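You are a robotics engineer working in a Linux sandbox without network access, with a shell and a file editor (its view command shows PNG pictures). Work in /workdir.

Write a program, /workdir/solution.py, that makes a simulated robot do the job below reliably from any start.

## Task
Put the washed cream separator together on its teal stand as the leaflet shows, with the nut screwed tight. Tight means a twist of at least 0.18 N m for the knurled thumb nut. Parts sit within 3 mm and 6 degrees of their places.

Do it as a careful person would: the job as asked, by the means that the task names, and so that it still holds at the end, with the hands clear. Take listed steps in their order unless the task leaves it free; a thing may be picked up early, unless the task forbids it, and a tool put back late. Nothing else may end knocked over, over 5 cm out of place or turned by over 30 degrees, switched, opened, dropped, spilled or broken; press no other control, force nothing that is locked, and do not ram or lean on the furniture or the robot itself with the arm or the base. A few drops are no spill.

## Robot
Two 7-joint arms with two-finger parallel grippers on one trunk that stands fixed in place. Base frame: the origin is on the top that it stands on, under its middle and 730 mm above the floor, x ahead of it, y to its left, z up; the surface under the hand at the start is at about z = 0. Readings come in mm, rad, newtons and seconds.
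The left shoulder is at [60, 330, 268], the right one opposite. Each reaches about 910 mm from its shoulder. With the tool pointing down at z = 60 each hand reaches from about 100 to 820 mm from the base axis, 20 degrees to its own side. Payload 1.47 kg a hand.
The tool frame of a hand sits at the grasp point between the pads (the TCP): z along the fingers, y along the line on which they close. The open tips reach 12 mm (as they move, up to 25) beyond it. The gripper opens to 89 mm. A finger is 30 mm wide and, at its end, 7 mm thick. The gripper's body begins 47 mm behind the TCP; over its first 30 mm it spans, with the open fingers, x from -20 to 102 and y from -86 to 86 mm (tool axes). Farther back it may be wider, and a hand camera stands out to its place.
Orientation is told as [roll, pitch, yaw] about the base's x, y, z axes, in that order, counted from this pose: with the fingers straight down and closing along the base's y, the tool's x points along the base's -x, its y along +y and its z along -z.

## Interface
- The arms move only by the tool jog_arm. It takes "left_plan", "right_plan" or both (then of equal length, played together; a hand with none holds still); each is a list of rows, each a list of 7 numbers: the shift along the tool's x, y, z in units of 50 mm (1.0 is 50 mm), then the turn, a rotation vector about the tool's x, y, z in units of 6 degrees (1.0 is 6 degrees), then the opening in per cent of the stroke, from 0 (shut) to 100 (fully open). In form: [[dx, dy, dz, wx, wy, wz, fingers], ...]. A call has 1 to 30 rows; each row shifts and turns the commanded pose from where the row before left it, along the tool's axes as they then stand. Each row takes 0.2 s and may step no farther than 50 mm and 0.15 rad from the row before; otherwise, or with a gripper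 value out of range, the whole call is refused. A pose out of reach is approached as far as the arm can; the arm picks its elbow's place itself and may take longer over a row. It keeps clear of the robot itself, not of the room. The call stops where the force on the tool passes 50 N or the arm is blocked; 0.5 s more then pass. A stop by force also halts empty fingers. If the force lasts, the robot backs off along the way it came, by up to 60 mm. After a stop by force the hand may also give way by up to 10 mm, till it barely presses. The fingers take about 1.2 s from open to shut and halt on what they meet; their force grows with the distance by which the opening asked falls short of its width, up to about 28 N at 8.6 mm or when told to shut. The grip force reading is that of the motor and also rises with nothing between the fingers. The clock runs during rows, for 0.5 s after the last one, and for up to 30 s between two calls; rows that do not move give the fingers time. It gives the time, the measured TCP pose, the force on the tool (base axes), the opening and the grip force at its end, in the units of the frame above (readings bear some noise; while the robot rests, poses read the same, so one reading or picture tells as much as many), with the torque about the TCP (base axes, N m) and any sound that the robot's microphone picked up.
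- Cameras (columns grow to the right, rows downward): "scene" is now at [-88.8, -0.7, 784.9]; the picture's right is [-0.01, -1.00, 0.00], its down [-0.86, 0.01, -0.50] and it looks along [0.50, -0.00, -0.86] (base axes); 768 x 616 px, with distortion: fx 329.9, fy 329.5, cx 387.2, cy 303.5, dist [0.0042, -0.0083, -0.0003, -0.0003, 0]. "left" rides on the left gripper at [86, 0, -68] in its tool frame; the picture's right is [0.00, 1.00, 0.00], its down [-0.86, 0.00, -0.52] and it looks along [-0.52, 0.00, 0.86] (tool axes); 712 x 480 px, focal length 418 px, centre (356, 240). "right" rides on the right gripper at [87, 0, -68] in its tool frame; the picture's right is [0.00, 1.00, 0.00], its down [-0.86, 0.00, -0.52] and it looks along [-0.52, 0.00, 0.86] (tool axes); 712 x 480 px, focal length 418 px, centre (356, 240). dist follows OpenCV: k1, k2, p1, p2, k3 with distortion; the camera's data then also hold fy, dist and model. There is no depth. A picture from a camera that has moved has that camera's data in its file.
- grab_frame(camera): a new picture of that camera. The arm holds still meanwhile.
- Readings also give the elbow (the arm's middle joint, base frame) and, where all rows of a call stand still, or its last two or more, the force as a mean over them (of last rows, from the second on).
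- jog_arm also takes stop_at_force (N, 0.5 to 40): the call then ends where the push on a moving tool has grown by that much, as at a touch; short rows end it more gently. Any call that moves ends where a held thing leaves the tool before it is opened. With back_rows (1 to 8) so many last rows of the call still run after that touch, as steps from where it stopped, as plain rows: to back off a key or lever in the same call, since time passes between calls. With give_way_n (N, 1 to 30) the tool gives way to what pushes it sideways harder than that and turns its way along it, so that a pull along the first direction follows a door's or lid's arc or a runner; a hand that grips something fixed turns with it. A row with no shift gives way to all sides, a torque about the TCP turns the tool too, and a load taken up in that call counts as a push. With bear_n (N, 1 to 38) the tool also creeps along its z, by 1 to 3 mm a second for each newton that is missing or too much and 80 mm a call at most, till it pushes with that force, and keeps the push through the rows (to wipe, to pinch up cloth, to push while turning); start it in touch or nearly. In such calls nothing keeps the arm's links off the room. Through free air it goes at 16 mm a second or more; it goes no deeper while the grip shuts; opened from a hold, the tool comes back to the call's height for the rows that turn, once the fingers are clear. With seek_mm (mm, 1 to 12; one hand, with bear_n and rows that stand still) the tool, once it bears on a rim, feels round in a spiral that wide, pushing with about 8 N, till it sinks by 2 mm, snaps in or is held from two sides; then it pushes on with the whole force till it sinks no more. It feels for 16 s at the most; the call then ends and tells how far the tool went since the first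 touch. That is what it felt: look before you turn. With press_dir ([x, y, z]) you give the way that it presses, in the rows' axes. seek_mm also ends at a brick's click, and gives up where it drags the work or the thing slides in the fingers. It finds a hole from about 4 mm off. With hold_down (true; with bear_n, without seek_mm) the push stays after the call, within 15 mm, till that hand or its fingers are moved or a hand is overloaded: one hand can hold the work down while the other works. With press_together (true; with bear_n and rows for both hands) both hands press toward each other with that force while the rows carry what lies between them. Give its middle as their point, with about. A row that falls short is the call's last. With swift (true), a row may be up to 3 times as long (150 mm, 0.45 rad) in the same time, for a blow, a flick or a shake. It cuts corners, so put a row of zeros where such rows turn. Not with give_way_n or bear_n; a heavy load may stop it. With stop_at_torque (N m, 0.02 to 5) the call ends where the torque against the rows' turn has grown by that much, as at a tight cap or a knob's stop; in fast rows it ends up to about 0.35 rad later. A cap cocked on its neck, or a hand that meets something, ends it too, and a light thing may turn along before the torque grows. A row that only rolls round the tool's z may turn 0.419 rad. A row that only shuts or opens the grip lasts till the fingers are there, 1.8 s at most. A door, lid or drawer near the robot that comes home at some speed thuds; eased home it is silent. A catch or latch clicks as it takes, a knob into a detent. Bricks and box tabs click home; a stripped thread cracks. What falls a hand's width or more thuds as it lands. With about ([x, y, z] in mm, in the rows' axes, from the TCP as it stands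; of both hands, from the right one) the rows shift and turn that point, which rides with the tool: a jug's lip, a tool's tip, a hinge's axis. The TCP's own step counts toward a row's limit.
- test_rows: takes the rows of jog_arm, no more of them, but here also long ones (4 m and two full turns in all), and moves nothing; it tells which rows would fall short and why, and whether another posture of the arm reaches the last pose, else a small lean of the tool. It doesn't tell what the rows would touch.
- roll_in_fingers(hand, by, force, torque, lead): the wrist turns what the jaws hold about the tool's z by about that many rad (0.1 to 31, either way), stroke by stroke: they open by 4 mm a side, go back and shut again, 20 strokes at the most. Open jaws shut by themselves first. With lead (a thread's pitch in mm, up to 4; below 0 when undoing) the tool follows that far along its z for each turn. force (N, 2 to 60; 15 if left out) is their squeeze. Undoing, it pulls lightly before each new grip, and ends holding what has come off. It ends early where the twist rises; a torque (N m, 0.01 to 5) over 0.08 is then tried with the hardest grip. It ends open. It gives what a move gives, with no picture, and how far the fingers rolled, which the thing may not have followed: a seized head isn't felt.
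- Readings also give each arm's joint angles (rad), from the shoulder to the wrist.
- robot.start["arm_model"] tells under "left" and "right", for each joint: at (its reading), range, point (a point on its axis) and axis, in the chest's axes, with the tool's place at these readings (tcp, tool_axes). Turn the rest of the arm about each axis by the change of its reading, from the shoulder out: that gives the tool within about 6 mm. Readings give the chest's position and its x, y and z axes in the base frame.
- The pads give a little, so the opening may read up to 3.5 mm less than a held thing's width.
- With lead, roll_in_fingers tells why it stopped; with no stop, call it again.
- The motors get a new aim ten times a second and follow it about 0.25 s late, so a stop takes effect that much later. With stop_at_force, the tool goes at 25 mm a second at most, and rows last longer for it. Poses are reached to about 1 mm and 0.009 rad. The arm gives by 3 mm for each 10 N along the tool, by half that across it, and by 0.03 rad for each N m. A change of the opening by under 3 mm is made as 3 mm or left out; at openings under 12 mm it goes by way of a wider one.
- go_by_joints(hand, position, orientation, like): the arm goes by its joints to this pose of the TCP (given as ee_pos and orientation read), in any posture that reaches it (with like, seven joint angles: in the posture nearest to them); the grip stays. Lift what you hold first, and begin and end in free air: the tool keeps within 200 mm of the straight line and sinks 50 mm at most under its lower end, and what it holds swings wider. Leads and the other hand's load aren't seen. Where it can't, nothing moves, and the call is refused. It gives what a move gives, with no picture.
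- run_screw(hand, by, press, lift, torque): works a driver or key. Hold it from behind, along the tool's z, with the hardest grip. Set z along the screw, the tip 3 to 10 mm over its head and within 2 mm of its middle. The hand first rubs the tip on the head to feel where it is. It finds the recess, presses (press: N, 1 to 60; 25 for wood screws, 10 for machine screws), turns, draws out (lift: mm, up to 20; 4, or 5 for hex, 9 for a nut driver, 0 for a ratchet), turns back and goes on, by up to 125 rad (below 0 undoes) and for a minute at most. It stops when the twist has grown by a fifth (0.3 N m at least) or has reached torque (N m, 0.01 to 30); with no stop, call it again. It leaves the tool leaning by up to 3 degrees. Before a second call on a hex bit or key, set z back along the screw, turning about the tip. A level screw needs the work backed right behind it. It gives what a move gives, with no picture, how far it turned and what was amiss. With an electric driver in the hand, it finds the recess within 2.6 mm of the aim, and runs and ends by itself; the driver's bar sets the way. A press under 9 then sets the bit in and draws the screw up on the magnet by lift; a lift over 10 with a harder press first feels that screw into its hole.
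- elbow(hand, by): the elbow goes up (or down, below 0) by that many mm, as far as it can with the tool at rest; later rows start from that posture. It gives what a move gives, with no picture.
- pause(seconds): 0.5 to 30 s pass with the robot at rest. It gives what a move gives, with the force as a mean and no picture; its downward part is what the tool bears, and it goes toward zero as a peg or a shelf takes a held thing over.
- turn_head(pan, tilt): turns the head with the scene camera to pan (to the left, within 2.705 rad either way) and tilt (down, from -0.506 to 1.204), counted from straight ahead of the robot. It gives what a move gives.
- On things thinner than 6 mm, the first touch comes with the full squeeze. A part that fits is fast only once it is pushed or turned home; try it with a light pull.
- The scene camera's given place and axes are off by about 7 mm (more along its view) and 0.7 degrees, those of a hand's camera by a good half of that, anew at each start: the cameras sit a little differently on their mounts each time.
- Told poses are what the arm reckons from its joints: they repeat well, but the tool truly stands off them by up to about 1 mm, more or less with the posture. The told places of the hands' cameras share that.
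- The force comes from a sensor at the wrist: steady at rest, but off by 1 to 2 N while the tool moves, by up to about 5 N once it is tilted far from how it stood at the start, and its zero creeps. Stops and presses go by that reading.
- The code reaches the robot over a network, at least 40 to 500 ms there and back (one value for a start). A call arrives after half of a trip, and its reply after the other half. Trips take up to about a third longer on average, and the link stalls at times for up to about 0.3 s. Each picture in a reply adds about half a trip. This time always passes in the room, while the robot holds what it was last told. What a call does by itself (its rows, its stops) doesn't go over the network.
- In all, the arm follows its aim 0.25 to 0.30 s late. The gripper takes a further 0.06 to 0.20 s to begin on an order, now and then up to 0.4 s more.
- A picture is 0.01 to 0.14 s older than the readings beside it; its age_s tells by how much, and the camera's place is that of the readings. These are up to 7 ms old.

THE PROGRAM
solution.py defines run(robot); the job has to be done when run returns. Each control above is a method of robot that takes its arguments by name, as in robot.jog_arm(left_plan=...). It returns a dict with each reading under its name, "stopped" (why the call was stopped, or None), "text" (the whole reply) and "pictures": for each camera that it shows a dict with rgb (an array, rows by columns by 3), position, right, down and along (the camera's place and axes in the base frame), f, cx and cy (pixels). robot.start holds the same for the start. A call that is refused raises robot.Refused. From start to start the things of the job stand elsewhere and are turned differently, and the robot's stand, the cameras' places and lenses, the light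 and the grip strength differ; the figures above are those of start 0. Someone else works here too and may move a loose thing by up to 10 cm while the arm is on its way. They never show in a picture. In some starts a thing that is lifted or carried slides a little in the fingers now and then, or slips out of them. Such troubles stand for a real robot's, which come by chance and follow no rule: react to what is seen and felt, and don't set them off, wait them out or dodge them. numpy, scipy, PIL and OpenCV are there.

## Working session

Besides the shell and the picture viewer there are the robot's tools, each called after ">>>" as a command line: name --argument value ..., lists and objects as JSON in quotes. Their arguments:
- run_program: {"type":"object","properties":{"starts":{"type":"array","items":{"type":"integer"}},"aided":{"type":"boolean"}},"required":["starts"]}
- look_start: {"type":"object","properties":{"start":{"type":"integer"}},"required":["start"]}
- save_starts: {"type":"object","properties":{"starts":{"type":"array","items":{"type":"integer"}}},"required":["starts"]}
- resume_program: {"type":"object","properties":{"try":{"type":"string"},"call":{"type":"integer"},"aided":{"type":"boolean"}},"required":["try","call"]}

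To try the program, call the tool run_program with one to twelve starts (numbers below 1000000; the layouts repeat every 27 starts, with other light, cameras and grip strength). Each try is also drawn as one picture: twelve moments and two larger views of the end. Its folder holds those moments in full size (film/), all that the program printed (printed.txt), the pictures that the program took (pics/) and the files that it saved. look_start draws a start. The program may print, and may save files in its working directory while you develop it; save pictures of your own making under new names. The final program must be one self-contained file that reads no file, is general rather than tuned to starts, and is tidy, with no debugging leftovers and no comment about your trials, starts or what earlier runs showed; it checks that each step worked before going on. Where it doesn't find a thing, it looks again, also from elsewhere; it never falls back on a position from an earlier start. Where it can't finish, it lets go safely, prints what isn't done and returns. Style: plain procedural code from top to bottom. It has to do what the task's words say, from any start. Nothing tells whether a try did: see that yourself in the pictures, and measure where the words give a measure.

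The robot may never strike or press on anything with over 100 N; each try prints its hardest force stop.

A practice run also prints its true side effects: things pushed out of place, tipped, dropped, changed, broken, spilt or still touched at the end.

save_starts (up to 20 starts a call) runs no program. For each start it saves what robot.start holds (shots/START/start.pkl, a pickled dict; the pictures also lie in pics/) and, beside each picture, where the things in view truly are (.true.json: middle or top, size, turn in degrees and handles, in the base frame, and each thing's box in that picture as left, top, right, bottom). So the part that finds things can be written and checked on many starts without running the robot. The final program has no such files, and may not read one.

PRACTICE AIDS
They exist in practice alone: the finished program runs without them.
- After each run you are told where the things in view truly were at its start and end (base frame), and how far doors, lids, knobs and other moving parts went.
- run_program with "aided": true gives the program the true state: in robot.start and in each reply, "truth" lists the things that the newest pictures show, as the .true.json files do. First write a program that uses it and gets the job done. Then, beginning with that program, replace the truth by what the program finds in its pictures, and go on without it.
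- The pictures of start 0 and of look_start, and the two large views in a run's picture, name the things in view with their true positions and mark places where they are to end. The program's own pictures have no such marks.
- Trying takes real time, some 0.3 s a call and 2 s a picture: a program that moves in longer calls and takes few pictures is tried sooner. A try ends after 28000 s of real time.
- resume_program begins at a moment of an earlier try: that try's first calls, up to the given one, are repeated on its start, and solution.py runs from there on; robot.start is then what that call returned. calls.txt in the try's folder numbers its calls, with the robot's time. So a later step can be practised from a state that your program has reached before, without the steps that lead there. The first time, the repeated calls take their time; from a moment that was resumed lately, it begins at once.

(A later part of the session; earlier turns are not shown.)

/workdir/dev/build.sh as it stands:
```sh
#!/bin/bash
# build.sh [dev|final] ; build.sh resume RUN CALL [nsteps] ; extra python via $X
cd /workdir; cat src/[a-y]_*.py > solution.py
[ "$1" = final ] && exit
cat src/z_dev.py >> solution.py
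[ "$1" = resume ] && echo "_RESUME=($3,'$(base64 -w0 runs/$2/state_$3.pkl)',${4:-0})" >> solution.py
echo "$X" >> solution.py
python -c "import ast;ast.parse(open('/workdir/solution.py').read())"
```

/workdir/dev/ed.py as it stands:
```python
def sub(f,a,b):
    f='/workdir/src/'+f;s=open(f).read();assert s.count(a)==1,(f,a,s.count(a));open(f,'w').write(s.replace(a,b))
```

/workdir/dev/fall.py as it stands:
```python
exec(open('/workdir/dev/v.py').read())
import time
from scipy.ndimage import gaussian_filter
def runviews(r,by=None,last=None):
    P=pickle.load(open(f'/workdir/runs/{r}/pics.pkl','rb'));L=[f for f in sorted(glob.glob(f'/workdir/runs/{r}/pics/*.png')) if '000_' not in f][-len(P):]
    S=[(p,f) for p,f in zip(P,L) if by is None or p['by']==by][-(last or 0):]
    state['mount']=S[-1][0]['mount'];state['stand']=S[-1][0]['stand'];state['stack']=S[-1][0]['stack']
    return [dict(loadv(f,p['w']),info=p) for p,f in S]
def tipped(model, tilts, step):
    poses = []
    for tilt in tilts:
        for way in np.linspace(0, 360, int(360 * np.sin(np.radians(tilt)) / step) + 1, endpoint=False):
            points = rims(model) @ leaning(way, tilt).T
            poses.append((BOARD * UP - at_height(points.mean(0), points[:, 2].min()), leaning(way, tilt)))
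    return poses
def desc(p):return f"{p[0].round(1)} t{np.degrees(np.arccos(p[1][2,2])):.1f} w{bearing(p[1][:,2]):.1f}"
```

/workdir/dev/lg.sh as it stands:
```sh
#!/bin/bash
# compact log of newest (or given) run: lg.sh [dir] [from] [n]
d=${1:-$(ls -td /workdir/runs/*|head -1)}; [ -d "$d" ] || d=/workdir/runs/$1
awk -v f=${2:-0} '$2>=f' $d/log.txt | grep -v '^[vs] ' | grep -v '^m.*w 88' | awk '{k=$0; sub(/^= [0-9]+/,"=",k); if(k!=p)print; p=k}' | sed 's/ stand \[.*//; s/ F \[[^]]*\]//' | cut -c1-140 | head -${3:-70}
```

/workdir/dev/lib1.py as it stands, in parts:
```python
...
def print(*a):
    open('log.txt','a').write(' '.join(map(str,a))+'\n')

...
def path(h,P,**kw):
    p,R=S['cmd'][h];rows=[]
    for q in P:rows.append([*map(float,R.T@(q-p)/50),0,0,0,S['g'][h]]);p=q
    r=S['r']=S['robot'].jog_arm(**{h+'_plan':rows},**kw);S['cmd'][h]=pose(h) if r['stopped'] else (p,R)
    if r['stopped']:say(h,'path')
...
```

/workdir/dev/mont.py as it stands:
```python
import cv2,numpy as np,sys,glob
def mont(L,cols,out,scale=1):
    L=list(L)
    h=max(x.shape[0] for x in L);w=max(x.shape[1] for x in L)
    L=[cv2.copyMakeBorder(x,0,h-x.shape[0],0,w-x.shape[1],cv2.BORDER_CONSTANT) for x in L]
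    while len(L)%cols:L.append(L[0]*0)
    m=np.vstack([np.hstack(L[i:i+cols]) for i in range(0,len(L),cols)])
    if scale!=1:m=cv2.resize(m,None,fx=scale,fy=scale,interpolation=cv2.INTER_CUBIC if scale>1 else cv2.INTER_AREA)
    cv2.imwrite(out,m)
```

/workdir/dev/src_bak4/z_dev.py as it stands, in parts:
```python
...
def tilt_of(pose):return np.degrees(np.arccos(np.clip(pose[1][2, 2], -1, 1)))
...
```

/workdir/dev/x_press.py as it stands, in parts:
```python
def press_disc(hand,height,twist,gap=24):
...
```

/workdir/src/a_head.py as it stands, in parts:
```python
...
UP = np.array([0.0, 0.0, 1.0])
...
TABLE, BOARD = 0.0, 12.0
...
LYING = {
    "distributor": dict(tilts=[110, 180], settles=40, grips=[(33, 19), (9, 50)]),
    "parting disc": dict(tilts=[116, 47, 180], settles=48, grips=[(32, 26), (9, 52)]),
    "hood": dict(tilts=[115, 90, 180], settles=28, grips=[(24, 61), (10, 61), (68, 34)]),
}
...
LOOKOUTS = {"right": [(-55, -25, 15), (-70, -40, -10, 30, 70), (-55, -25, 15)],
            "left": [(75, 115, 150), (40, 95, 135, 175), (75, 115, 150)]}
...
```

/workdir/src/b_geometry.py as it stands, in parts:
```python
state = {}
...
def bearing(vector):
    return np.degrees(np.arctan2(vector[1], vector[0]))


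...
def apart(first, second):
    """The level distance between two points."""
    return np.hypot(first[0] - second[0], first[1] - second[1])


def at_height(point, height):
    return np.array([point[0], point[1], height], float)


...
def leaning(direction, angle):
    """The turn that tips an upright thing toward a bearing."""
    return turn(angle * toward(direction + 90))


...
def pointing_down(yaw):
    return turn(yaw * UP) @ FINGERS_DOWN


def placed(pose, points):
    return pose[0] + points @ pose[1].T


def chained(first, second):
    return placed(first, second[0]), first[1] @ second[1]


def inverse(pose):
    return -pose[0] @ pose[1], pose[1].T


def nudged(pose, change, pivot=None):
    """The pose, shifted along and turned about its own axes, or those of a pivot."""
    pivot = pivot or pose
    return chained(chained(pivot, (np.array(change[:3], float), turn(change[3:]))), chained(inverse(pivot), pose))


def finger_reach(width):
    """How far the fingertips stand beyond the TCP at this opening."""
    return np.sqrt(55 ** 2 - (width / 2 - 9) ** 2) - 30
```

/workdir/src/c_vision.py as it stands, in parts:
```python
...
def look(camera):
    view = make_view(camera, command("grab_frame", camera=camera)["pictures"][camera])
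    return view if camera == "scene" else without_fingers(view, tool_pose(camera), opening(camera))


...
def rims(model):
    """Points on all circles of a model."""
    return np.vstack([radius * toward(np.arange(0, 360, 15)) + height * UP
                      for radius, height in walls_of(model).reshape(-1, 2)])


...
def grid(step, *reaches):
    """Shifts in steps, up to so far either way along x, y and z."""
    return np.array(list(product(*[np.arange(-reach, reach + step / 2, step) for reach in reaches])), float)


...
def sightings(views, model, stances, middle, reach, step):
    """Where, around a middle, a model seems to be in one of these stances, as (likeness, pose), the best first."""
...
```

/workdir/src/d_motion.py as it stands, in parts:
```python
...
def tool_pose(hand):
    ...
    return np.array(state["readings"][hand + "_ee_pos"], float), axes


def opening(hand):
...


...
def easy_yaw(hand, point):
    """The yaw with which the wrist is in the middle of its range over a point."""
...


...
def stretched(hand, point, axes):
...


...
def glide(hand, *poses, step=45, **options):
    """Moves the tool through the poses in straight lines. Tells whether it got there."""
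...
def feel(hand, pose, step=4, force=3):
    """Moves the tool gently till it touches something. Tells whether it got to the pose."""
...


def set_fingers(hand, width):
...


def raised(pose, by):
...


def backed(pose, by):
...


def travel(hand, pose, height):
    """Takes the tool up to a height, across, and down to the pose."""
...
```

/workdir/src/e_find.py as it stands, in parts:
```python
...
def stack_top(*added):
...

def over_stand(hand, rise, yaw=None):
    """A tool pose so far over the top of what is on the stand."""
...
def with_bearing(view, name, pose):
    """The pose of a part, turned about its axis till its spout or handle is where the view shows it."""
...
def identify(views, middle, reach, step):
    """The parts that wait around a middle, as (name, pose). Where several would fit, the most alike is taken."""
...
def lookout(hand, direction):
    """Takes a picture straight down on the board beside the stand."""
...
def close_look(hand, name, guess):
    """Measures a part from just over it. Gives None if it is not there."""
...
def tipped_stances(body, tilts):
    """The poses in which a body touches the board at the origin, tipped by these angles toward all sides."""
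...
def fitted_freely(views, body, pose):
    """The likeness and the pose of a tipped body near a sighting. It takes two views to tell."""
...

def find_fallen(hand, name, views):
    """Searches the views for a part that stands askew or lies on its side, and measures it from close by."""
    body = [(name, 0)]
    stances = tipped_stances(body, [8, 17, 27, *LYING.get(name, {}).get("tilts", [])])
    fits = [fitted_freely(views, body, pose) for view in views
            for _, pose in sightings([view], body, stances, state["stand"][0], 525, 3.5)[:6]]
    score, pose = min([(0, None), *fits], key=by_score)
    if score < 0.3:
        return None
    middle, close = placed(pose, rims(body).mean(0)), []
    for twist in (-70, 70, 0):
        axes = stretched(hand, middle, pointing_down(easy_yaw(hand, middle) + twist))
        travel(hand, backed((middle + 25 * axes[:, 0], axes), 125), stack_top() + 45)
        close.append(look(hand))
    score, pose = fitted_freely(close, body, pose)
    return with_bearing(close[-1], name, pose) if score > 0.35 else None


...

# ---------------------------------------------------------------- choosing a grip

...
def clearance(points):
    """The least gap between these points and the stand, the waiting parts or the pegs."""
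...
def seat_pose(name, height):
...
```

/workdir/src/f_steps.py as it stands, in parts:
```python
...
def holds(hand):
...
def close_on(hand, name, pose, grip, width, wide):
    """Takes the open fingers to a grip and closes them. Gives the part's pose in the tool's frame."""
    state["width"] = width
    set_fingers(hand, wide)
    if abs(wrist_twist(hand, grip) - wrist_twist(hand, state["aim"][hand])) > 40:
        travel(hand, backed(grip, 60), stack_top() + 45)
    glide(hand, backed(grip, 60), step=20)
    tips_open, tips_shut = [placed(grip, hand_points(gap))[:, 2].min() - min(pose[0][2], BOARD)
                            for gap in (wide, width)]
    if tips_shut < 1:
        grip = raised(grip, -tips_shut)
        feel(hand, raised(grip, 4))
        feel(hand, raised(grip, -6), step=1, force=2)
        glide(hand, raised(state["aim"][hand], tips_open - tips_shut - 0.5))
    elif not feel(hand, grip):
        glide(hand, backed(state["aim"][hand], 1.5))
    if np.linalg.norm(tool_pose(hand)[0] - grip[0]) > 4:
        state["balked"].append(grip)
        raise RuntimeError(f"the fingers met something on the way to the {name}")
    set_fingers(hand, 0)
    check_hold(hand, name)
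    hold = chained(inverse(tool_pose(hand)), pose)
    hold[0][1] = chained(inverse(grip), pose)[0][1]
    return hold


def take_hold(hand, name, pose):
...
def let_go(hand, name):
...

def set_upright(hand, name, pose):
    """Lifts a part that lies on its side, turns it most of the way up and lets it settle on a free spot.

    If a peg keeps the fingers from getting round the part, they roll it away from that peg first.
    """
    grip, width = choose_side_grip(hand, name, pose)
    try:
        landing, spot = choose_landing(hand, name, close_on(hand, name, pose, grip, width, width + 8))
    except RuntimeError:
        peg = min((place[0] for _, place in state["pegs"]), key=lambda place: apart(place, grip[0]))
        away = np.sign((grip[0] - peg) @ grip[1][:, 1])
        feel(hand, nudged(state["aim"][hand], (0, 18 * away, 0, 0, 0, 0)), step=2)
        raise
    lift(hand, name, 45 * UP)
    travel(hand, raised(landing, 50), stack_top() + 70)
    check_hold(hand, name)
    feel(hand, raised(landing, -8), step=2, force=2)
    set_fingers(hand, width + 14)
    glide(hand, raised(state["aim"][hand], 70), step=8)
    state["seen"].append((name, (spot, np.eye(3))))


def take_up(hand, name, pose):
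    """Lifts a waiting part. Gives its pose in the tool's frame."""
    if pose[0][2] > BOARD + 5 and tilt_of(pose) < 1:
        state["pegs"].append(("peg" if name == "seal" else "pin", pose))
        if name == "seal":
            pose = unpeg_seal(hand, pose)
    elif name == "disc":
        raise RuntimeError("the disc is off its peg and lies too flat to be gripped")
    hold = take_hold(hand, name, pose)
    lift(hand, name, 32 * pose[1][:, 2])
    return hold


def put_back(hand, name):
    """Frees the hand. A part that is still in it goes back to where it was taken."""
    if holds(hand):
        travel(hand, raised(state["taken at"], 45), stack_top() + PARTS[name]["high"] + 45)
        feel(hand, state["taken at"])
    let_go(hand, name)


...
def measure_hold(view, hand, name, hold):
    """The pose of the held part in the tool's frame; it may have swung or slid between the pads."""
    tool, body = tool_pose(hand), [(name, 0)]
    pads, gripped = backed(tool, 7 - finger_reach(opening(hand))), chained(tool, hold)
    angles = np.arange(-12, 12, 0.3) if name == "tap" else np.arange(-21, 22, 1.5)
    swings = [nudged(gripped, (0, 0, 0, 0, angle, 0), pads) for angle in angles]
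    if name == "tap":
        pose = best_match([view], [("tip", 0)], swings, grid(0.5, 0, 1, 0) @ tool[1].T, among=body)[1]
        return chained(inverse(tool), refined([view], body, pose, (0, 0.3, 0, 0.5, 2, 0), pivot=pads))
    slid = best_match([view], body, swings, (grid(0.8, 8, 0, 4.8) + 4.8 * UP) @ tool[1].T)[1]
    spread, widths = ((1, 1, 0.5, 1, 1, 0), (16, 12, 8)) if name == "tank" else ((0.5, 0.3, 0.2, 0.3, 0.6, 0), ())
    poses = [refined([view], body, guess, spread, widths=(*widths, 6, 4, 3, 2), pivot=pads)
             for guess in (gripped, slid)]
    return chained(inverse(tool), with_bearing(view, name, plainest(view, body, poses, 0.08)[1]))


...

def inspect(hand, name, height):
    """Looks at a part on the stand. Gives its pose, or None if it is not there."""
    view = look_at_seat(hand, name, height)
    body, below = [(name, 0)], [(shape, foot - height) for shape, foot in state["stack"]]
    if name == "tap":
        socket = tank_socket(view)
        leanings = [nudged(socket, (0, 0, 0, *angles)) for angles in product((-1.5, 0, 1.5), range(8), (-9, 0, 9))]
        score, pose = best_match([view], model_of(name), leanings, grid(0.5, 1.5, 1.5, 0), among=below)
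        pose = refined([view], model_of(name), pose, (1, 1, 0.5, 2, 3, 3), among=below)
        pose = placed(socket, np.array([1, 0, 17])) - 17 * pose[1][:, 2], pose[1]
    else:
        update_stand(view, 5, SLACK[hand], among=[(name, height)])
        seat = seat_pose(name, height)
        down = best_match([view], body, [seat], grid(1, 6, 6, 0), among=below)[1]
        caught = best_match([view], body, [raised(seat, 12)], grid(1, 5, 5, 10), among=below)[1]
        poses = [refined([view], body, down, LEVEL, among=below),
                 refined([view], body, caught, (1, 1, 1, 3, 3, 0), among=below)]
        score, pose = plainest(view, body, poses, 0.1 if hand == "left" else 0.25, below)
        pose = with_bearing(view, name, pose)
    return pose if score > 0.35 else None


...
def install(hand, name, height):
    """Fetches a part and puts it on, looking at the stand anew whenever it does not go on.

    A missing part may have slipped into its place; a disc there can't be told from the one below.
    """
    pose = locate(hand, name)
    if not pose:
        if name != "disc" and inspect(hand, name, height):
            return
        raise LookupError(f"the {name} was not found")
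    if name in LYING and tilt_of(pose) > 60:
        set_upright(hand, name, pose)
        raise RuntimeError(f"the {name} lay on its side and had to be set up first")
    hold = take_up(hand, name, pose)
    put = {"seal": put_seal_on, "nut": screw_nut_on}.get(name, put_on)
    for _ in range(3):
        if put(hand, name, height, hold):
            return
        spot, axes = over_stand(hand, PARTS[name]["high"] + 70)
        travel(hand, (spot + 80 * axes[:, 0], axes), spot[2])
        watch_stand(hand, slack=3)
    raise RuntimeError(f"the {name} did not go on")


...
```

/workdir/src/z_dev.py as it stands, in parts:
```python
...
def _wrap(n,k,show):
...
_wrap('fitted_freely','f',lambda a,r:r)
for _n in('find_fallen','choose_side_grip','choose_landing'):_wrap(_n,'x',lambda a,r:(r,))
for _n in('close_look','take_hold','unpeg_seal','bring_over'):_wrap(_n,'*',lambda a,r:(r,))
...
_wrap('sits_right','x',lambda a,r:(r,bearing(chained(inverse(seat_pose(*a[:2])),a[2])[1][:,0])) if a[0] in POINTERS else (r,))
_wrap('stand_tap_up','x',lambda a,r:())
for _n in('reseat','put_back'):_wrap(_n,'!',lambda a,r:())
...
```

```bash
cd /workdir && cat > dev/e.py <<'E'
from ed import sub
sub('f_steps.py','''    swings = [nudged(gripped, (0, 0, 0, 0, angle, 0), pads) for angle in angles]
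''','''    rolls = (-6, -3, 0, 3, 6) if name == "disc" else (0,)
    swings = [nudged(gripped, (0, 0, 0, roll, angle, 0), pads) for roll, angle in product(rolls, angles)]
''')
sub('f_steps.py','(grid(0.8, 8, 0, 4.8) + 4.8 * UP)','(grid(0.8, 8, 0, 6.4) + 3.2 * UP)')
sub('f_steps.py','''def inspect(hand, name, height):
    """Looks at a part on the stand. Gives its pose, or None if it is not there."""
''','''def press_disc(hand, height):
    """Runs the fingertips down beside the spindle, which levels a disc that hangs on it.

    Tells whether they come to rest on a disc at this height, rather than on the one below.
    """
    for twist in (0, 60, -60, 90, -30):
        spot, axes = over_stand(hand, 40, easy_yaw(hand, state["stand"][0]) + twist)
        level = at_height(spot, BOARD + height + 14 + finger_reach(24)), axes
        travel(hand, (spot, axes), spot[2])
        set_fingers(hand, 24)
        feel(hand, raised(level, -6), step=1.5, force=2)
        excess = tool_pose(hand)[0][2] - level[0][2]
        if excess < 2:
            return excess > -2
    raise LookupError("a disc is jammed on the spindle")


def inspect(hand, name, height):
    """Checks a part on the stand. Gives its pose, or None if it is not there."""
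    if name == "disc":
        return seat_pose(name, height) if press_disc(hand, height) else None
''')
sub('f_steps.py','''    A missing part may have slipped into its place; a disc there can't be told from the one below.
''','''    A missing part may have slipped into its place.
''')
sub('f_steps.py','if name != "disc" and inspect(','if inspect(')
sub('f_steps.py','''    elif name == "disc":
        raise RuntimeError("the disc is off''','''    elif name == "disc" and pose[0][2] < BOARD + 2:
        raise RuntimeError("the disc is off''')
s=open('/workdir/src/e_find.py').read()
a=s.index('def find_fallen');b=s.index('# ---------------------------------------------------------------- choosing a grip')
s=s[:a]+'''def best_tipped(views, name, middle, reach, step):
    """The likeness and the pose of a part that stands askew or lies on its side around a middle."""
    body = [(name, 0)]
    stances = tipped_stances(body, [8, 17, 27, *LYING.get(name, {}).get("tilts", [])])
    fits = [fitted_freely(views, body, pose) for view in views
            for _, pose in sightings([view], body, stances, middle, reach, step)[:6]]
    return min([(0, None), *fits], key=by_score)


def measure_tipped(hand, name, guess):
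    """Measures a part from three sides, however it is tipped. Gives None if it is not there."""
    middle, views = placed(guess, rims([(name, 0)]).mean(0)), []
    for twist in (-70, 70, 0):
        axes = stretched(hand, middle, pointing_down(easy_yaw(hand, middle) + twist))
        travel(hand, backed((middle + 25 * axes[:, 0], axes), 125), stack_top() + 45)
        views.append(look(hand))
    score, pose = min(fitted_freely(views, [(name, 0)], guess), best_tipped(views, name, middle, 0, 1.5), key=by_score)
    return with_bearing(views[-1], name, pose) if score > 0.35 else None


def locate(hand, name):
    """The pose of the next such part, with the hand over it. Gives None if it is nowhere to be seen.

    A seal that has been off its peg may lean on something, which a single picture does not tell.
    """
    views = []
    for directions in ((), *LOOKOUTS[hand]):
        if directions:
            views += [lookout(hand, way) for way in directions]
            state["seen"] = identify(views[-len(directions):], state["stand"][0], 600, 2.5)
        while name in (names := [other for other, _ in state["seen"]]):
            pose = close_look(hand, name, state["seen"].pop(names.index(name))[1])
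            if pose:
                tipped = name == "seal" and state["pegs"] and measure_tipped(hand, name, pose)
                return tipped if tipped and tilt_of(tipped) > 3 else pose
    score, pose = (0, None) if name == "tap" else best_tipped(views[-8:], name, state["stand"][0], 525, 3.5)
    return measure_tipped(hand, name, pose) if score > 0.3 else None


'''+s[b:]
open('/workdir/src/e_find.py','w').write(s)
sub('z_dev.py',"'find_fallen',","'measure_tipped',")
sub('z_dev.py',"_wrap('stand_tap_up'","_wrap('press_disc','p',lambda a,r:(r,tool_pose(a[0])[0][2]-(BOARD+a[1]+14+finger_reach(24))))\n_wrap('stand_tap_up'")
E
python dev/e.py && X='
_as=assemble
def assemble():
    state["pegs"]=[("peg",(np.array([640,-50,26.]),np.eye(3)))];state["fingers"]["right"]=opening("right")/.889
    _as()' dev/build.sh resume 064_start5005 20 3; python dev/names.py | grep -v shadows
```

```text
undefined run {'_YAW'}
unused set()
long [1317, 1321, 1333, 1334, 1338, 1341, 1342, 1345, 1352, 1358, 1364, 1381, 1385, 1389, 1391]
```

>>> resume_program --try "063_start5005" --call 56 --aided true

```text
start 5005: the program ran to its end; ended at 1025 s after 375 calls; force stops 0; side effects: none; picture: runs/067_start5005/film.png
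truly, at the start (base frame, mm): separator stand middle [428.0, -51.0, 96.0], turned 135.0 degrees; rubber bowl seal middle [640.0, -50.0, 28.0], turned 135.0 degrees; milk distributor middle [702.0, -112.0, 35.0], turned 135.0 degrees; cone disc middle [765.0, -173.0, 36.0], turned 135.0 degrees; cone disc middle [828.0, -235.0, 36.0], turned 135.0 degrees; cone disc middle [566.0, -125.0, 36.0], turned 135.0 degrees; cone disc middle [629.0, -186.0, 36.0], turned 135.0 degrees; cone disc middle [691.0, -248.0, 36.0], turned 135.0 degrees; cone disc middle [492.0, -199.0, 36.0], turned 135.0 degrees; cone disc middle [555.0, -261.0, 36.0], turned 135.0 degrees; cone disc middle [618.0, -323.0, 36.0], turned 135.0 degrees; brass parting disc middle [680.0, -385.0, 44.0], turned 135.0 degrees; bowl hood middle [754.0, -310.0, 45.0], turned 135.0 degrees; skim milk pan middle [257.0, 39.0, 41.0], turned -45.0 degrees; cream pan middle [372.0, 137.0, 30.0], turned -25.0 degrees; float chamber middle [255.0, 329.0, 32.0], turned 135.0 degrees
truly, at the end (base frame, mm): separator stand middle [428.0, -51.0, 96.0], turned 135.0 degrees; rubber bowl seal middle [441.0, -41.0, 102.0], turned 146.0 degrees; milk distributor middle [702.0, -112.0, 35.0], turned 135.0 degrees; cone disc middle [765.0, -173.0, 36.0], turned 135.0 degrees; cone disc middle [566.0, -125.0, 36.0], turned 135.0 degrees; cone disc middle [629.0, -186.0, 36.0], turned 135.0 degrees; cone disc middle [691.0, -248.0, 36.0], turned 135.0 degrees; cone disc middle [492.0, -199.0, 36.0], turned 135.0 degrees; cone disc middle [555.0, -261.0, 36.0], turned 135.0 degrees; cone disc middle [618.0, -323.0, 36.0], turned 135.0 degrees; brass parting disc middle [680.0, -385.0, 44.0], turned 135.0 degrees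; bowl hood middle [754.0, -310.0, 45.0], turned 135.0 degrees; skim milk pan middle [257.0, 39.0, 41.0], turned -45.0 degrees; cream pan middle [372.0, 137.0, 30.0], turned -25.0 degrees; float chamber middle [255.0, 329.0, 32.0], turned 135.0 degrees; milk float middle [493.0, 122.0, 20.0], turned 135.0 degrees
Trying again: the seal is not in the fingers.
Trying again: the fingers met something on the way to the seal.
Trying again: the fingers met something on the way to the seal.
Trying again: the fingers met something on the way to the seal.
Trying again: the fingers met something on the way to the seal.
Trying again: the fingers met something on the way to the seal.
Trying again: the fingers met something on the way to the seal.
the seal could not be made to sit right
```

```bash
cd /workdir && dev/lg.sh 067_start5005 0 400 | grep -v '^f ' | head -64; python -c "
exec(open('dev/fall.py').read())
V=runviews('067_start5005');print([(v['info']['n'],v['info']['by'][:7]) for v in V[:40]])
mont([v['raw'][...,::-1] for v in V if v['info']['by'] in('measure_tipped','put_seal_on','look_at_seat')][:9],3,'dev/a.png',.7)"
```

```text
# 20 seal 88 clock 129.70 wall 142 cpu 0
m 21 go_b <594.8 -289.7 340.0 t23.9 y-175.7> w 18.00 0.00
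= 23 seal [619, 0, 21] z[11, 31] t14 y-161
* 30 close_look None
= 33 seal [619, 0, 21] z[11, 31] t14 y-161
* 44 close_look <617.5 -6.7 12.0 t0.0 y0.0>
= 48 seal [619, 0, 21] z[11, 31] t14 y-161
x 56 measure_tipped <620.2 -0.7 19.2 t14.6 y0.9>
m 57 jog_ <639.2 5.7 139.1 t0.1 y-149.9> w 19.60 0.00
m 58 jog_ <638.8 5.1 222.4 t0.2 y-149.9> w 19.60 0.10
m 59 go_b <587.1 5.0 224.2 t14.5 y-60.0> w 19.60 0.20
m 60 jog_ <588.0 5.3 101.1 t14.5 y-60.1> w 19.60 0.00
m 61 jog_ <588.1 5.4 101.4 t14.5 y-60.1> w 19.60 0.10
m 62 jog_ <596.0 -7.9 43.0 t14.5 y-60.1> w 19.60 0.00
m 63 jog_ <595.9 -7.7 43.1 t14.5 y-60.1> w 7.60 28.30
* 63 take_hold <0.1 25.0 24.8 t0.2 y-60.1>
m 64 jog_ <591.2 -0.4 74.4 t14.5 y-60.1> w 7.60 28.20
m 65 jog_ <591.1 -1.3 247.8 t14.6 y-59.9> w 4.00 24.90
m 66 go_b <401.2 -26.0 248.8 t28.0 y-132.7> w 4.00 24.70
m 67 jog_ <401.5 -26.2 228.1 t28.1 y-132.8> w 4.00 25.80
m 68 jog_ <401.4 -26.3 228.0 t28.0 y-132.7> w 18.00 0.20
m 69 jog_ <400.9 -25.7 253.7 t28.0 y-132.7> w 18.00 0.10
! 69 put_back
m 70 go_b <594.8 -289.5 340.7 t24.1 y-175.7> w 18.00 0.10
= 72 seal [441, -41, 102] z[92, 111] t12 y146
* 79 close_look None
= 82 seal [441, -41, 102] z[92, 111] t12 y146
* 93 close_look None
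= 96 seal [441, -41, 102] z[92, 111] t12 y146
* 103 close_look None
= 107 seal [441, -41, 102] z[92, 111] t12 y146
x 115 measure_tipped <493.7 121.8 18.3 t2.2 y0.1>
m 116 jog_ <512.2 140.5 153.4 t0.1 y-133.9> w 20.40 0.00
m 117 jog_ <474.3 140.9 101.8 t2.3 y-130.1> w 20.40 0.10
t 118 jog_ <474.5 139.7 53.7 t2.2 y-130.1> w 20.40 0.10 stopped in row 15 (right hand): TOUCH
m 119 jog_ <474.1 139.1 54.3 t2.3 y-130.1> w 20.40 0.00
m 120 jog_ <474.2 139.3 54.5 t2.2 y-130.1> w 29.60 0.10
m 121 jog_ <474.2 139.1 80.2 t2.2 y-130.1> w 29.60 0.10
! 121 put_back
m 122 jog_ <474.1 138.9 232.1 t2.3 y-130.1> w 29.60 0.00
m 123 go_b <594.7 -287.1 339.8 t24.0 y-175.4> w 29.60 0.00
= 125 seal [441, -41, 102] z[92, 111] t12 y146
* 132 close_look None
= 135 seal [441, -41, 102] z[92, 111] t12 y146
* 146 close_look None
= 149 seal [441, -41, 102] z[92, 111] t12 y146
* 156 close_look None
= 160 seal [441, -41, 102] z[92, 111] t12 y146
x 168 measure_tipped <493.4 122.0 18.9 t1.6 y-0.3>
m 169 jog_ <510.6 142.0 150.6 t0.1 y-133.5> w 20.00 0.10
m 170 jog_ <469.5 128.5 104.2 t1.3 y-100.1> w 20.00 0.10
t 171 jog_ <469.8 127.6 53.8 t1.3 y-100.3> w 20.40 0.30 stopped in row 15 (right hand): TOUCH
m 172 jog_ <469.5 127.6 55.1 t1.3 y-100.2> w 20.00 0.10
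m 173 jog_ <469.4 127.6 55.5 t1.3 y-100.2> w 29.20 0.00
m 174 jog_ <469.3 127.4 79.9 t1.3 y-100.3> w 29.20 0.00
! 174 put_back
m 175 jog_ <468.3 127.4 233.2 t1.6 y-100.2> w 29.20 0.10
m 176 go_b <593.9 -289.5 340.2 t24.2 y-176.0> w 29.20 0.00
= 178 seal [441, -41, 102] z[92, 111] t12 y146
* 185 close_look None
= 188 seal [441, -41, 102] z[92, 111] t12 y146
* 199 close_look None
= 202 seal [441, -41, 102] z[92, 111] t12 y146
* 209 close_look None
[(23, 'lookout'), (25, 'lookout'), (27, 'lookout'), (30, 'close_l'), (33, 'lookout'), (35, 'lookout'), (37, 'lookout'), (39, 'lookout'), (41, 'lookout'), (44, 'close_l'), (48, 'measure'), (52, 'measure'), (56, 'measure'), (72, 'lookout'), (74, 'lookout'), (76, 'lookout'), (79, 'close_l'), (82, 'lookout'), (84, 'lookout'), (86, 'lookout'), (88, 'lookout'), (90, 'lookout'), (93, 'close_l'), (96, 'lookout'), (98, 'lookout'), (100, 'lookout'), (103, 'close_l'), (107, 'measure'), (111, 'measure'), (115, 'measure'), (125, 'lookout'), (127, 'lookout'), (129, 'lookout'), (132, 'close_l'), (135, 'lookout'), (137, 'lookout'), (139, 'lookout'), (141, 'lookout'), (143, 'lookout'), (146, 'close_l')]
```

View /workdir/dev/a.png

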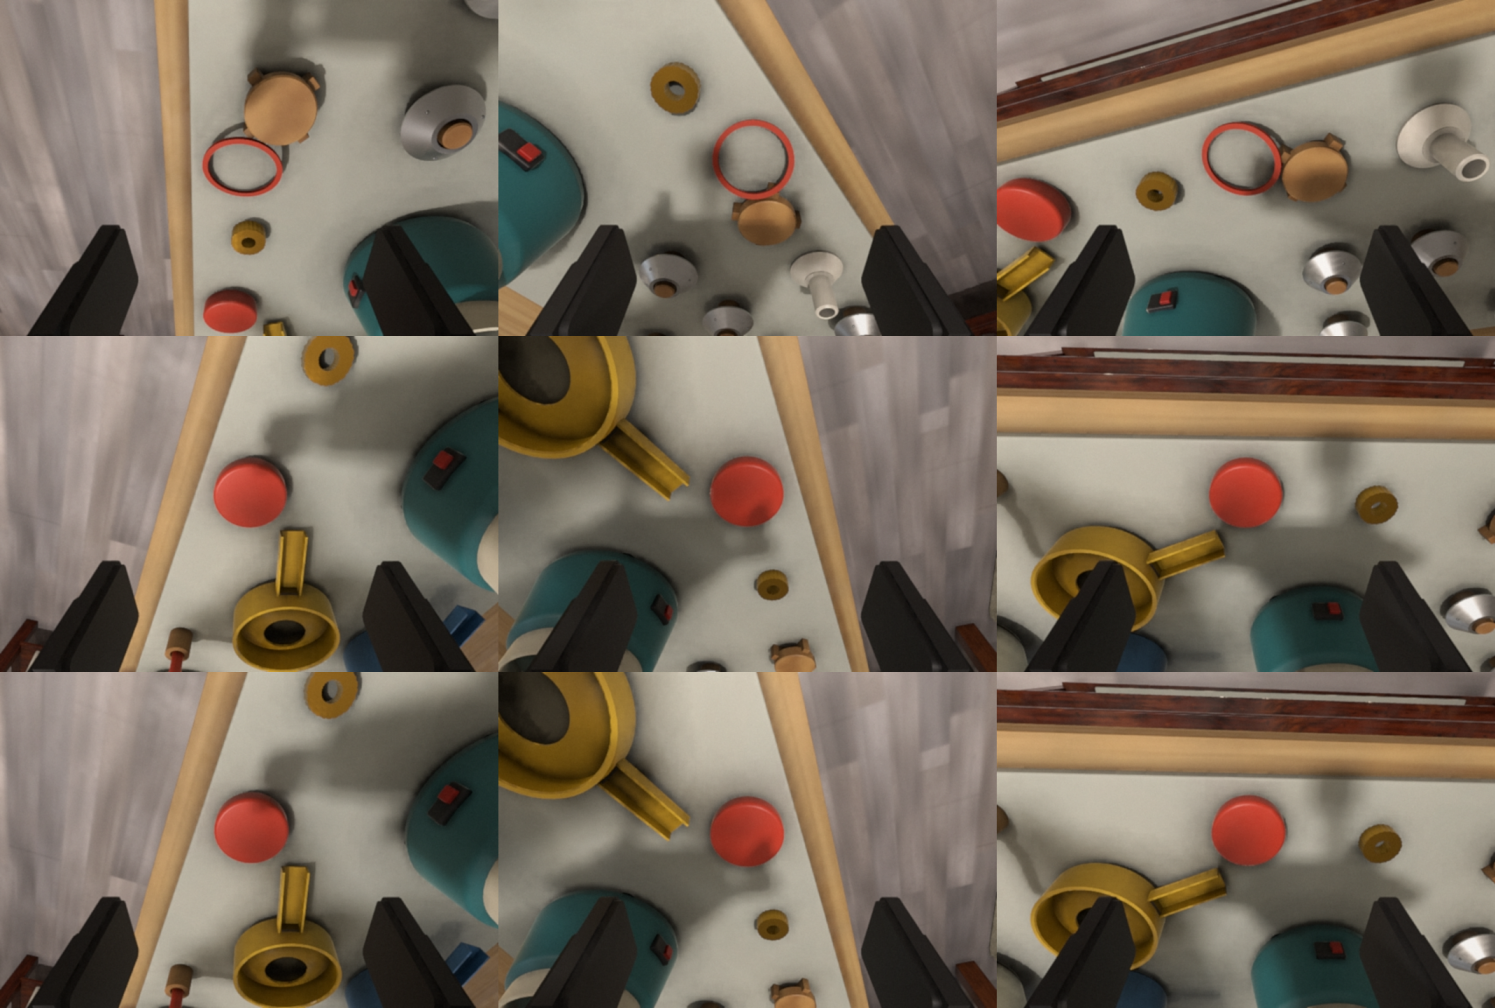

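```bash
cd /workdir && python - <<'E'
import glob,re
for f in sorted(glob.glob('runs/*/log.txt')):
    if not re.match('04[69]|059|060|064',f[5:]):continue
    L=open(f).read().split('\n');i=[i for i,l in enumerate(L) if 'take_hold' in l][0]
    print(f[5:-8],re.search(r'([\d.]+) t',L[i-1])[1],' '.join(re.search(r'w (\S+)0 ',l)[1] for l in L[i-1:i+5] if '> w ' in l),re.search(r'w \S+ (\S+)0',L[i+1])[1],end=' | ')
E
cat dev/slides.py
```

```text
import glob,re,sys,numpy as np
tot={}
for f in sorted(glob.glob('/workdir/runs/0[4-9]*/log.txt')):
    if not re.search(sys.argv[1],f):continue
    out=[];name=None
    for l in open(f):
        w=l.split()
        if w[0]=='#':name=w[2]
        if 'take_hold' in l:a=[float(x) for x in re.findall(r'-?\d+\.\d+',l)];tot[name]=tot.get(name,0)+1
        if 'measure_hold' in l:
            b=[float(x) for x in re.findall(r'-?\d+\.\d+',l)]
            if np.hypot(b[0]-a[0],b[2]-a[2])>(1.6 if name!='tap' else 3) or abs(b[3]-a[3])>3:out.append(f"{name}@{w[1]} dx{b[0]-a[0]:.1f} dz{b[2]-a[2]:.1f} dt{b[3]-a[3]:.1f}")
        if 'put_back' in l:out.append(f'OUT {name}@{w[1]}')
    if out:print(f.split('/')[-2],'; '.join(out))
print(tot)
```

```bash
cd /workdir && cat > dev/e.py <<'E'
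from ed import sub
sub('f_steps.py','''def set_upright(hand, name, pose):''','''def lay_seal_flat(hand, pose):
    """Moves a seal that leans on something to a free spot close by; a grip on it there would not last the way."""
    ring = rims([("seal", 0)])
    spot = max(at_height(pose[0], BOARD) + grid(5, 70, 70, 0), key=lambda spot: min(clearance(spot + ring), 12)
               - 0.03 * apart(spot, pose[0]) - 0.02 * apart(spot, state["stand"][0]))
    level = leaning(bearing(pose[1][:, 2]), -tilt_of(pose)) @ pose[1]
    landing = chained((spot + 3 * UP, level), inverse(take_hold(hand, "seal", pose)))
    glide(hand, raised(state["aim"][hand], 25), raised(landing, 30), step=8)
    feel(hand, landing, force=2)
    let_go(hand, "seal")
    state["seen"].append(("seal", (spot, np.eye(3))))


def set_upright(hand, name, pose):''')
sub('f_steps.py','''    hold = take_up(hand, name, pose)
''','''    if name == "seal" and tilt_of(pose) > 3:
        lay_seal_flat(hand, pose)
        raise RuntimeError("the seal leant on something and had to be laid flat first")
    hold = take_up(hand, name, pose)
''')
sub('f_steps.py','''    state["width"] = width
''','''    state["width"], state["taken at"] = width, None
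''')
sub('f_steps.py','''    """Frees the hand. A part that is still in it goes back to where it was taken."""
    if holds(hand):
''','''    """Frees the hand. A part that is still in it, however badly held, goes back to where it was taken."""
    if state["fingers"][hand] == 0 and opening(hand) > 2 and state["taken at"]:
''')
sub('e_find.py','''def best_tipped(views, name, middle, reach, step):
    """The likeness and the pose of a part that stands askew or lies on its side around a middle."""
''','''def best_tipped(views, name, middle, reach, step, others=()):
    """The likeness and the pose of a part that stands askew or lies on its side, around a middle and among others."""
''')
sub('e_find.py','''middle, reach, step)[:6]]
''','''middle, reach, step)[:6]
            if all(apart(pose[0], place[0]) > 18 for _, place in others)]
''')
sub('e_find.py','''    views = []
    for directions''','''    views, others = [], []
    for directions''')
sub('e_find.py','''    score, pose = (0, None) if name == "tap" else best_tipped(views[-8:], name, state["stand"][0], 525, 3.5)
''','''        others += state["seen"]
    score, pose = (0, None) if name == "tap" else best_tipped(views[-8:], name, state["stand"][0], 525, 3.5, others)
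''')
E
python dev/e.py && X='
_as=assemble
def assemble():
    state["pegs"]=[("peg",(np.array([640,-50,26.]),np.eye(3)))];state["fingers"]["right"]=opening("right")/.889
    _as()
_lo=lower
def lower(hand,name,height,seated):
    if name!="disc":return _lo(hand,name,height,seated)
    rng=np.random.default_rng(int(height));w=rng.uniform(0,360)
    feel(hand,(seated[0]+(150-height)*UP,seated[1]))
    feel(hand,(seated[0]+rng.uniform(2,3.8)*toward(w)+(118-height)*UP,seated[1]),step=3)
    set_fingers(hand,66);command("pause",seconds=1)
    print([(t["centre"],t.get("tilt")) for t in command("grab_frame",camera="right").get("truth",[]) if t["centre"][2]>height+18 and "disc" in t["name"]])
    return True
' dev/build.sh resume 064_start5005 20 10; python dev/names.py | grep -v shadows
```

```text
undefined run {'_YAW'}
unused set()
long [1335, 1339, 1351, 1352, 1356, 1359, 1360, 1363, 1370, 1376, 1382, 1399, 1403, 1407, 1409, 1422]
```

>>> resume_program --try "063_start5005" --call 56 --aided true

```text
start 5005: the program ran to its end; ended at 495 s after 189 calls; force stops 0; side effects: sp disc1 is still touched; picture: runs/068_start5005/film.png
truly, at the start (base frame, mm): separator stand middle [428.0, -51.0, 96.0], turned 135.0 degrees; rubber bowl seal middle [640.0, -50.0, 28.0], turned 135.0 degrees; milk distributor middle [702.0, -112.0, 35.0], turned 135.0 degrees; cone disc middle [765.0, -173.0, 36.0], turned 135.0 degrees; cone disc middle [828.0, -235.0, 36.0], turned 135.0 degrees; cone disc middle [566.0, -125.0, 36.0], turned 135.0 degrees; cone disc middle [629.0, -186.0, 36.0], turned 135.0 degrees; cone disc middle [691.0, -248.0, 36.0], turned 135.0 degrees; cone disc middle [492.0, -199.0, 36.0], turned 135.0 degrees;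 cone disc middle [555.0, -261.0, 36.0], turned 135.0 degrees; cone disc middle [618.0, -323.0, 36.0], turned 135.0 degrees; brass parting disc middle [680.0, -385.0, 44.0], turned 135.0 degrees; bowl hood middle [754.0, -310.0, 45.0], turned 135.0 degrees; skim milk pan middle [257.0, 39.0, 41.0], turned -45.0 degrees; cream pan middle [372.0, 137.0, 30.0], turned -25.0 degrees; float chamber middle [255.0, 329.0, 32.0], turned 135.0 degrees
truly, at the end (base frame, mm): separator stand middle [428.0, -51.0, 96.0], turned 135.0 degrees; rubber bowl seal middle [428.0, -51.0, 102.0], turned -124.0 degrees; milk distributor middle [428.0, -51.0, 126.0], turned 135.0 degrees; cone disc middle [428.0, -51.0, 118.0], turned 149.0 degrees; cone disc middle [429.0, -51.0, 115.0], turned 143.0 degrees; cone disc middle [629.0, -186.0, 36.0], turned 135.0 degrees; cone disc middle [691.0, -248.0, 36.0], turned 135.0 degrees; cone disc middle [492.0, -199.0, 36.0], turned 135.0 degrees; cone disc middle [555.0, -261.0, 36.0], turned 135.0 degrees; cone disc middle [618.0, -323.0, 36.0], turned 135.0 degrees; brass parting disc middle [680.0, -385.0, 44.0], turned 135.0 degrees; bowl hood middle [754.0, -310.0, 45.0], turned 135.0 degrees; skim milk pan middle [257.0, 39.0, 41.0], turned -45.0 degrees; cream pan middle [372.0, 137.0, 30.0], turned -25.0 degrees; float chamber middle [255.0, 329.0, 32.0], turned 135.0 degrees; milk float middle [493.0, 122.0, 20.0], turned 135.0 degrees
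Trying again: the seal leant on something and had to be laid flat first.
Trying again: the fingers met something on the way to the seal.
[([429.0, -49.0, 141.0], 38)]
[([428.0, -52.0, 118.0], 0)]
```

```bash
cd /workdir && dev/lg.sh 068_start5005 50 400 | grep -v '^f ' | head -42; grep press_disc runs/068_start5005/log.txt
```

```text
= 52 seal [619, 0, 21] z[11, 31] t14 y-161
x 56 measure_tipped <620.1 -0.7 19.2 t14.6 y0.9>
m 57 jog_ <639.2 5.4 139.7 t0.1 y-149.7> w 19.60 0.00
m 58 jog_ <639.0 5.2 223.0 t0.2 y-149.7> w 19.60 0.00
m 59 go_b <587.8 5.6 225.1 t14.6 y-60.0> w 19.60 0.10
m 60 jog_ <587.9 4.9 101.6 t14.7 y-60.0> w 19.60 0.00
m 61 jog_ <587.8 5.0 102.3 t14.7 y-60.0> w 19.60 0.00
m 62 jog_ <595.8 -8.0 43.9 t14.7 y-60.0> w 19.60 0.10
m 63 jog_ <595.6 -8.0 43.8 t14.7 y-60.0> w 7.60 28.00
* 63 take_hold <0.6 25.0 25.3 t0.2 y-60.1>
m 64 jog_ <583.7 -8.6 70.6 t0.4 y-60.0> w 7.60 27.70
m 65 jog_ <583.6 -8.2 40.7 t0.5 y-60.0> w 7.60 28.00
m 66 jog_ <584.0 -8.7 41.1 t0.1 y-60.0> w 17.60 0.10
m 67 jog_ <584.1 -8.8 66.0 t0.1 y-60.0> w 17.60 0.20
m 68 jog_ <584.2 -8.8 66.0 t0.1 y-60.0> w 26.80 0.00
m 69 jog_ <584.1 -9.0 90.8 t0.1 y-60.0> w 26.80 0.00
! 69 put_back
m 70 jog_ <583.6 -8.9 224.3 t0.1 y-60.0> w 26.80 0.10
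m 71 go_b <589.2 23.4 225.2 t0.2 y-139.9> w 26.80 0.00
m 72 jog_ <588.7 23.3 112.5 t0.2 y-139.8> w 26.80 0.00
= 74 seal [606, 5, 14] z[12, 15] t0 y-164
* 74 close_look <605.7 4.4 12.0 t0.0 y0.0>
= 78 seal [606, 5, 14] z[12, 15] t0 y-164
x 86 measure_tipped <606.1 4.8 12.1 t0.2 y-0.1>
m 87 jog_ <627.5 18.0 139.7 t0.2 y-148.5> w 19.60 0.00
m 88 jog_ <589.0 23.8 96.9 t0.0 y-140.0> w 19.60 0.00
m 89 jog_ <590.1 23.7 41.9 t0.1 y-140.1> w 19.60 0.10
t 90 jog_ <589.9 23.6 41.9 t0.2 y-140.1> w 19.60 0.10 stopped in row 3 (right hand): TOUCH
m 91 jog_ <590.1 23.8 41.9 t0.1 y-140.1> w 19.60 0.00
m 92 jog_ <590.5 23.3 41.6 t0.2 y-140.1> w 28.40 0.00
m 93 jog_ <589.9 23.6 66.0 t0.1 y-140.1> w 28.80 0.00
! 93 put_back
m 94 jog_ <589.6 23.2 232.3 t0.3 y-140.1> w 28.80 0.10
m 95 go_b <595.3 -287.6 339.8 t24.0 y-175.4> w 28.80 0.10
= 97 seal [606, 5, 14] z[12, 15] t0 y-164
* 104 close_look <605.8 4.6 12.0 t0.0 y0.0>
= 108 seal [606, 5, 14] z[12, 15] t0 y-164
x 116 measure_tipped <606.2 4.9 12.1 t0.0 y0.0>
m 117 jog_ <627.7 17.7 139.0 t0.2 y-148.4> w 20.40 0.20
m 118 jog_ <601.9 29.0 96.5 t0.2 y-170.3> w 20.40 0.10
m 119 jog_ <602.0 29.6 40.6 t0.2 y-170.2> w 20.40 0.10
t 120 jog_ <602.3 29.6 37.8 t0.2 y-170.1> w 20.40 0.20 stopped in row 6 (right hand): TOUCH
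p 182 press_disc True 0.28
p 209 press_disc True 0.48
```

```bash
cd /workdir && cp -r src dev/src_bak6; python -c "
import sys;sys.path.insert(0,'dev')
from mont import *
mont([cv2.imread(f'runs/063_start5004/pics/{n}_left.png')[60:480,140:570] for n in ['458','476','485','494']]+[cv2.imread(f'runs/062_start5001/pics/{n}_right.png')[60:480,140:570] for n in ['086','106']],6,'dev/a.png',0.72)"; grep -h "^= .* float \[" runs/060_start109/log.txt | cut -c1-60 | uniq -f2
```

```text
(no output)
```

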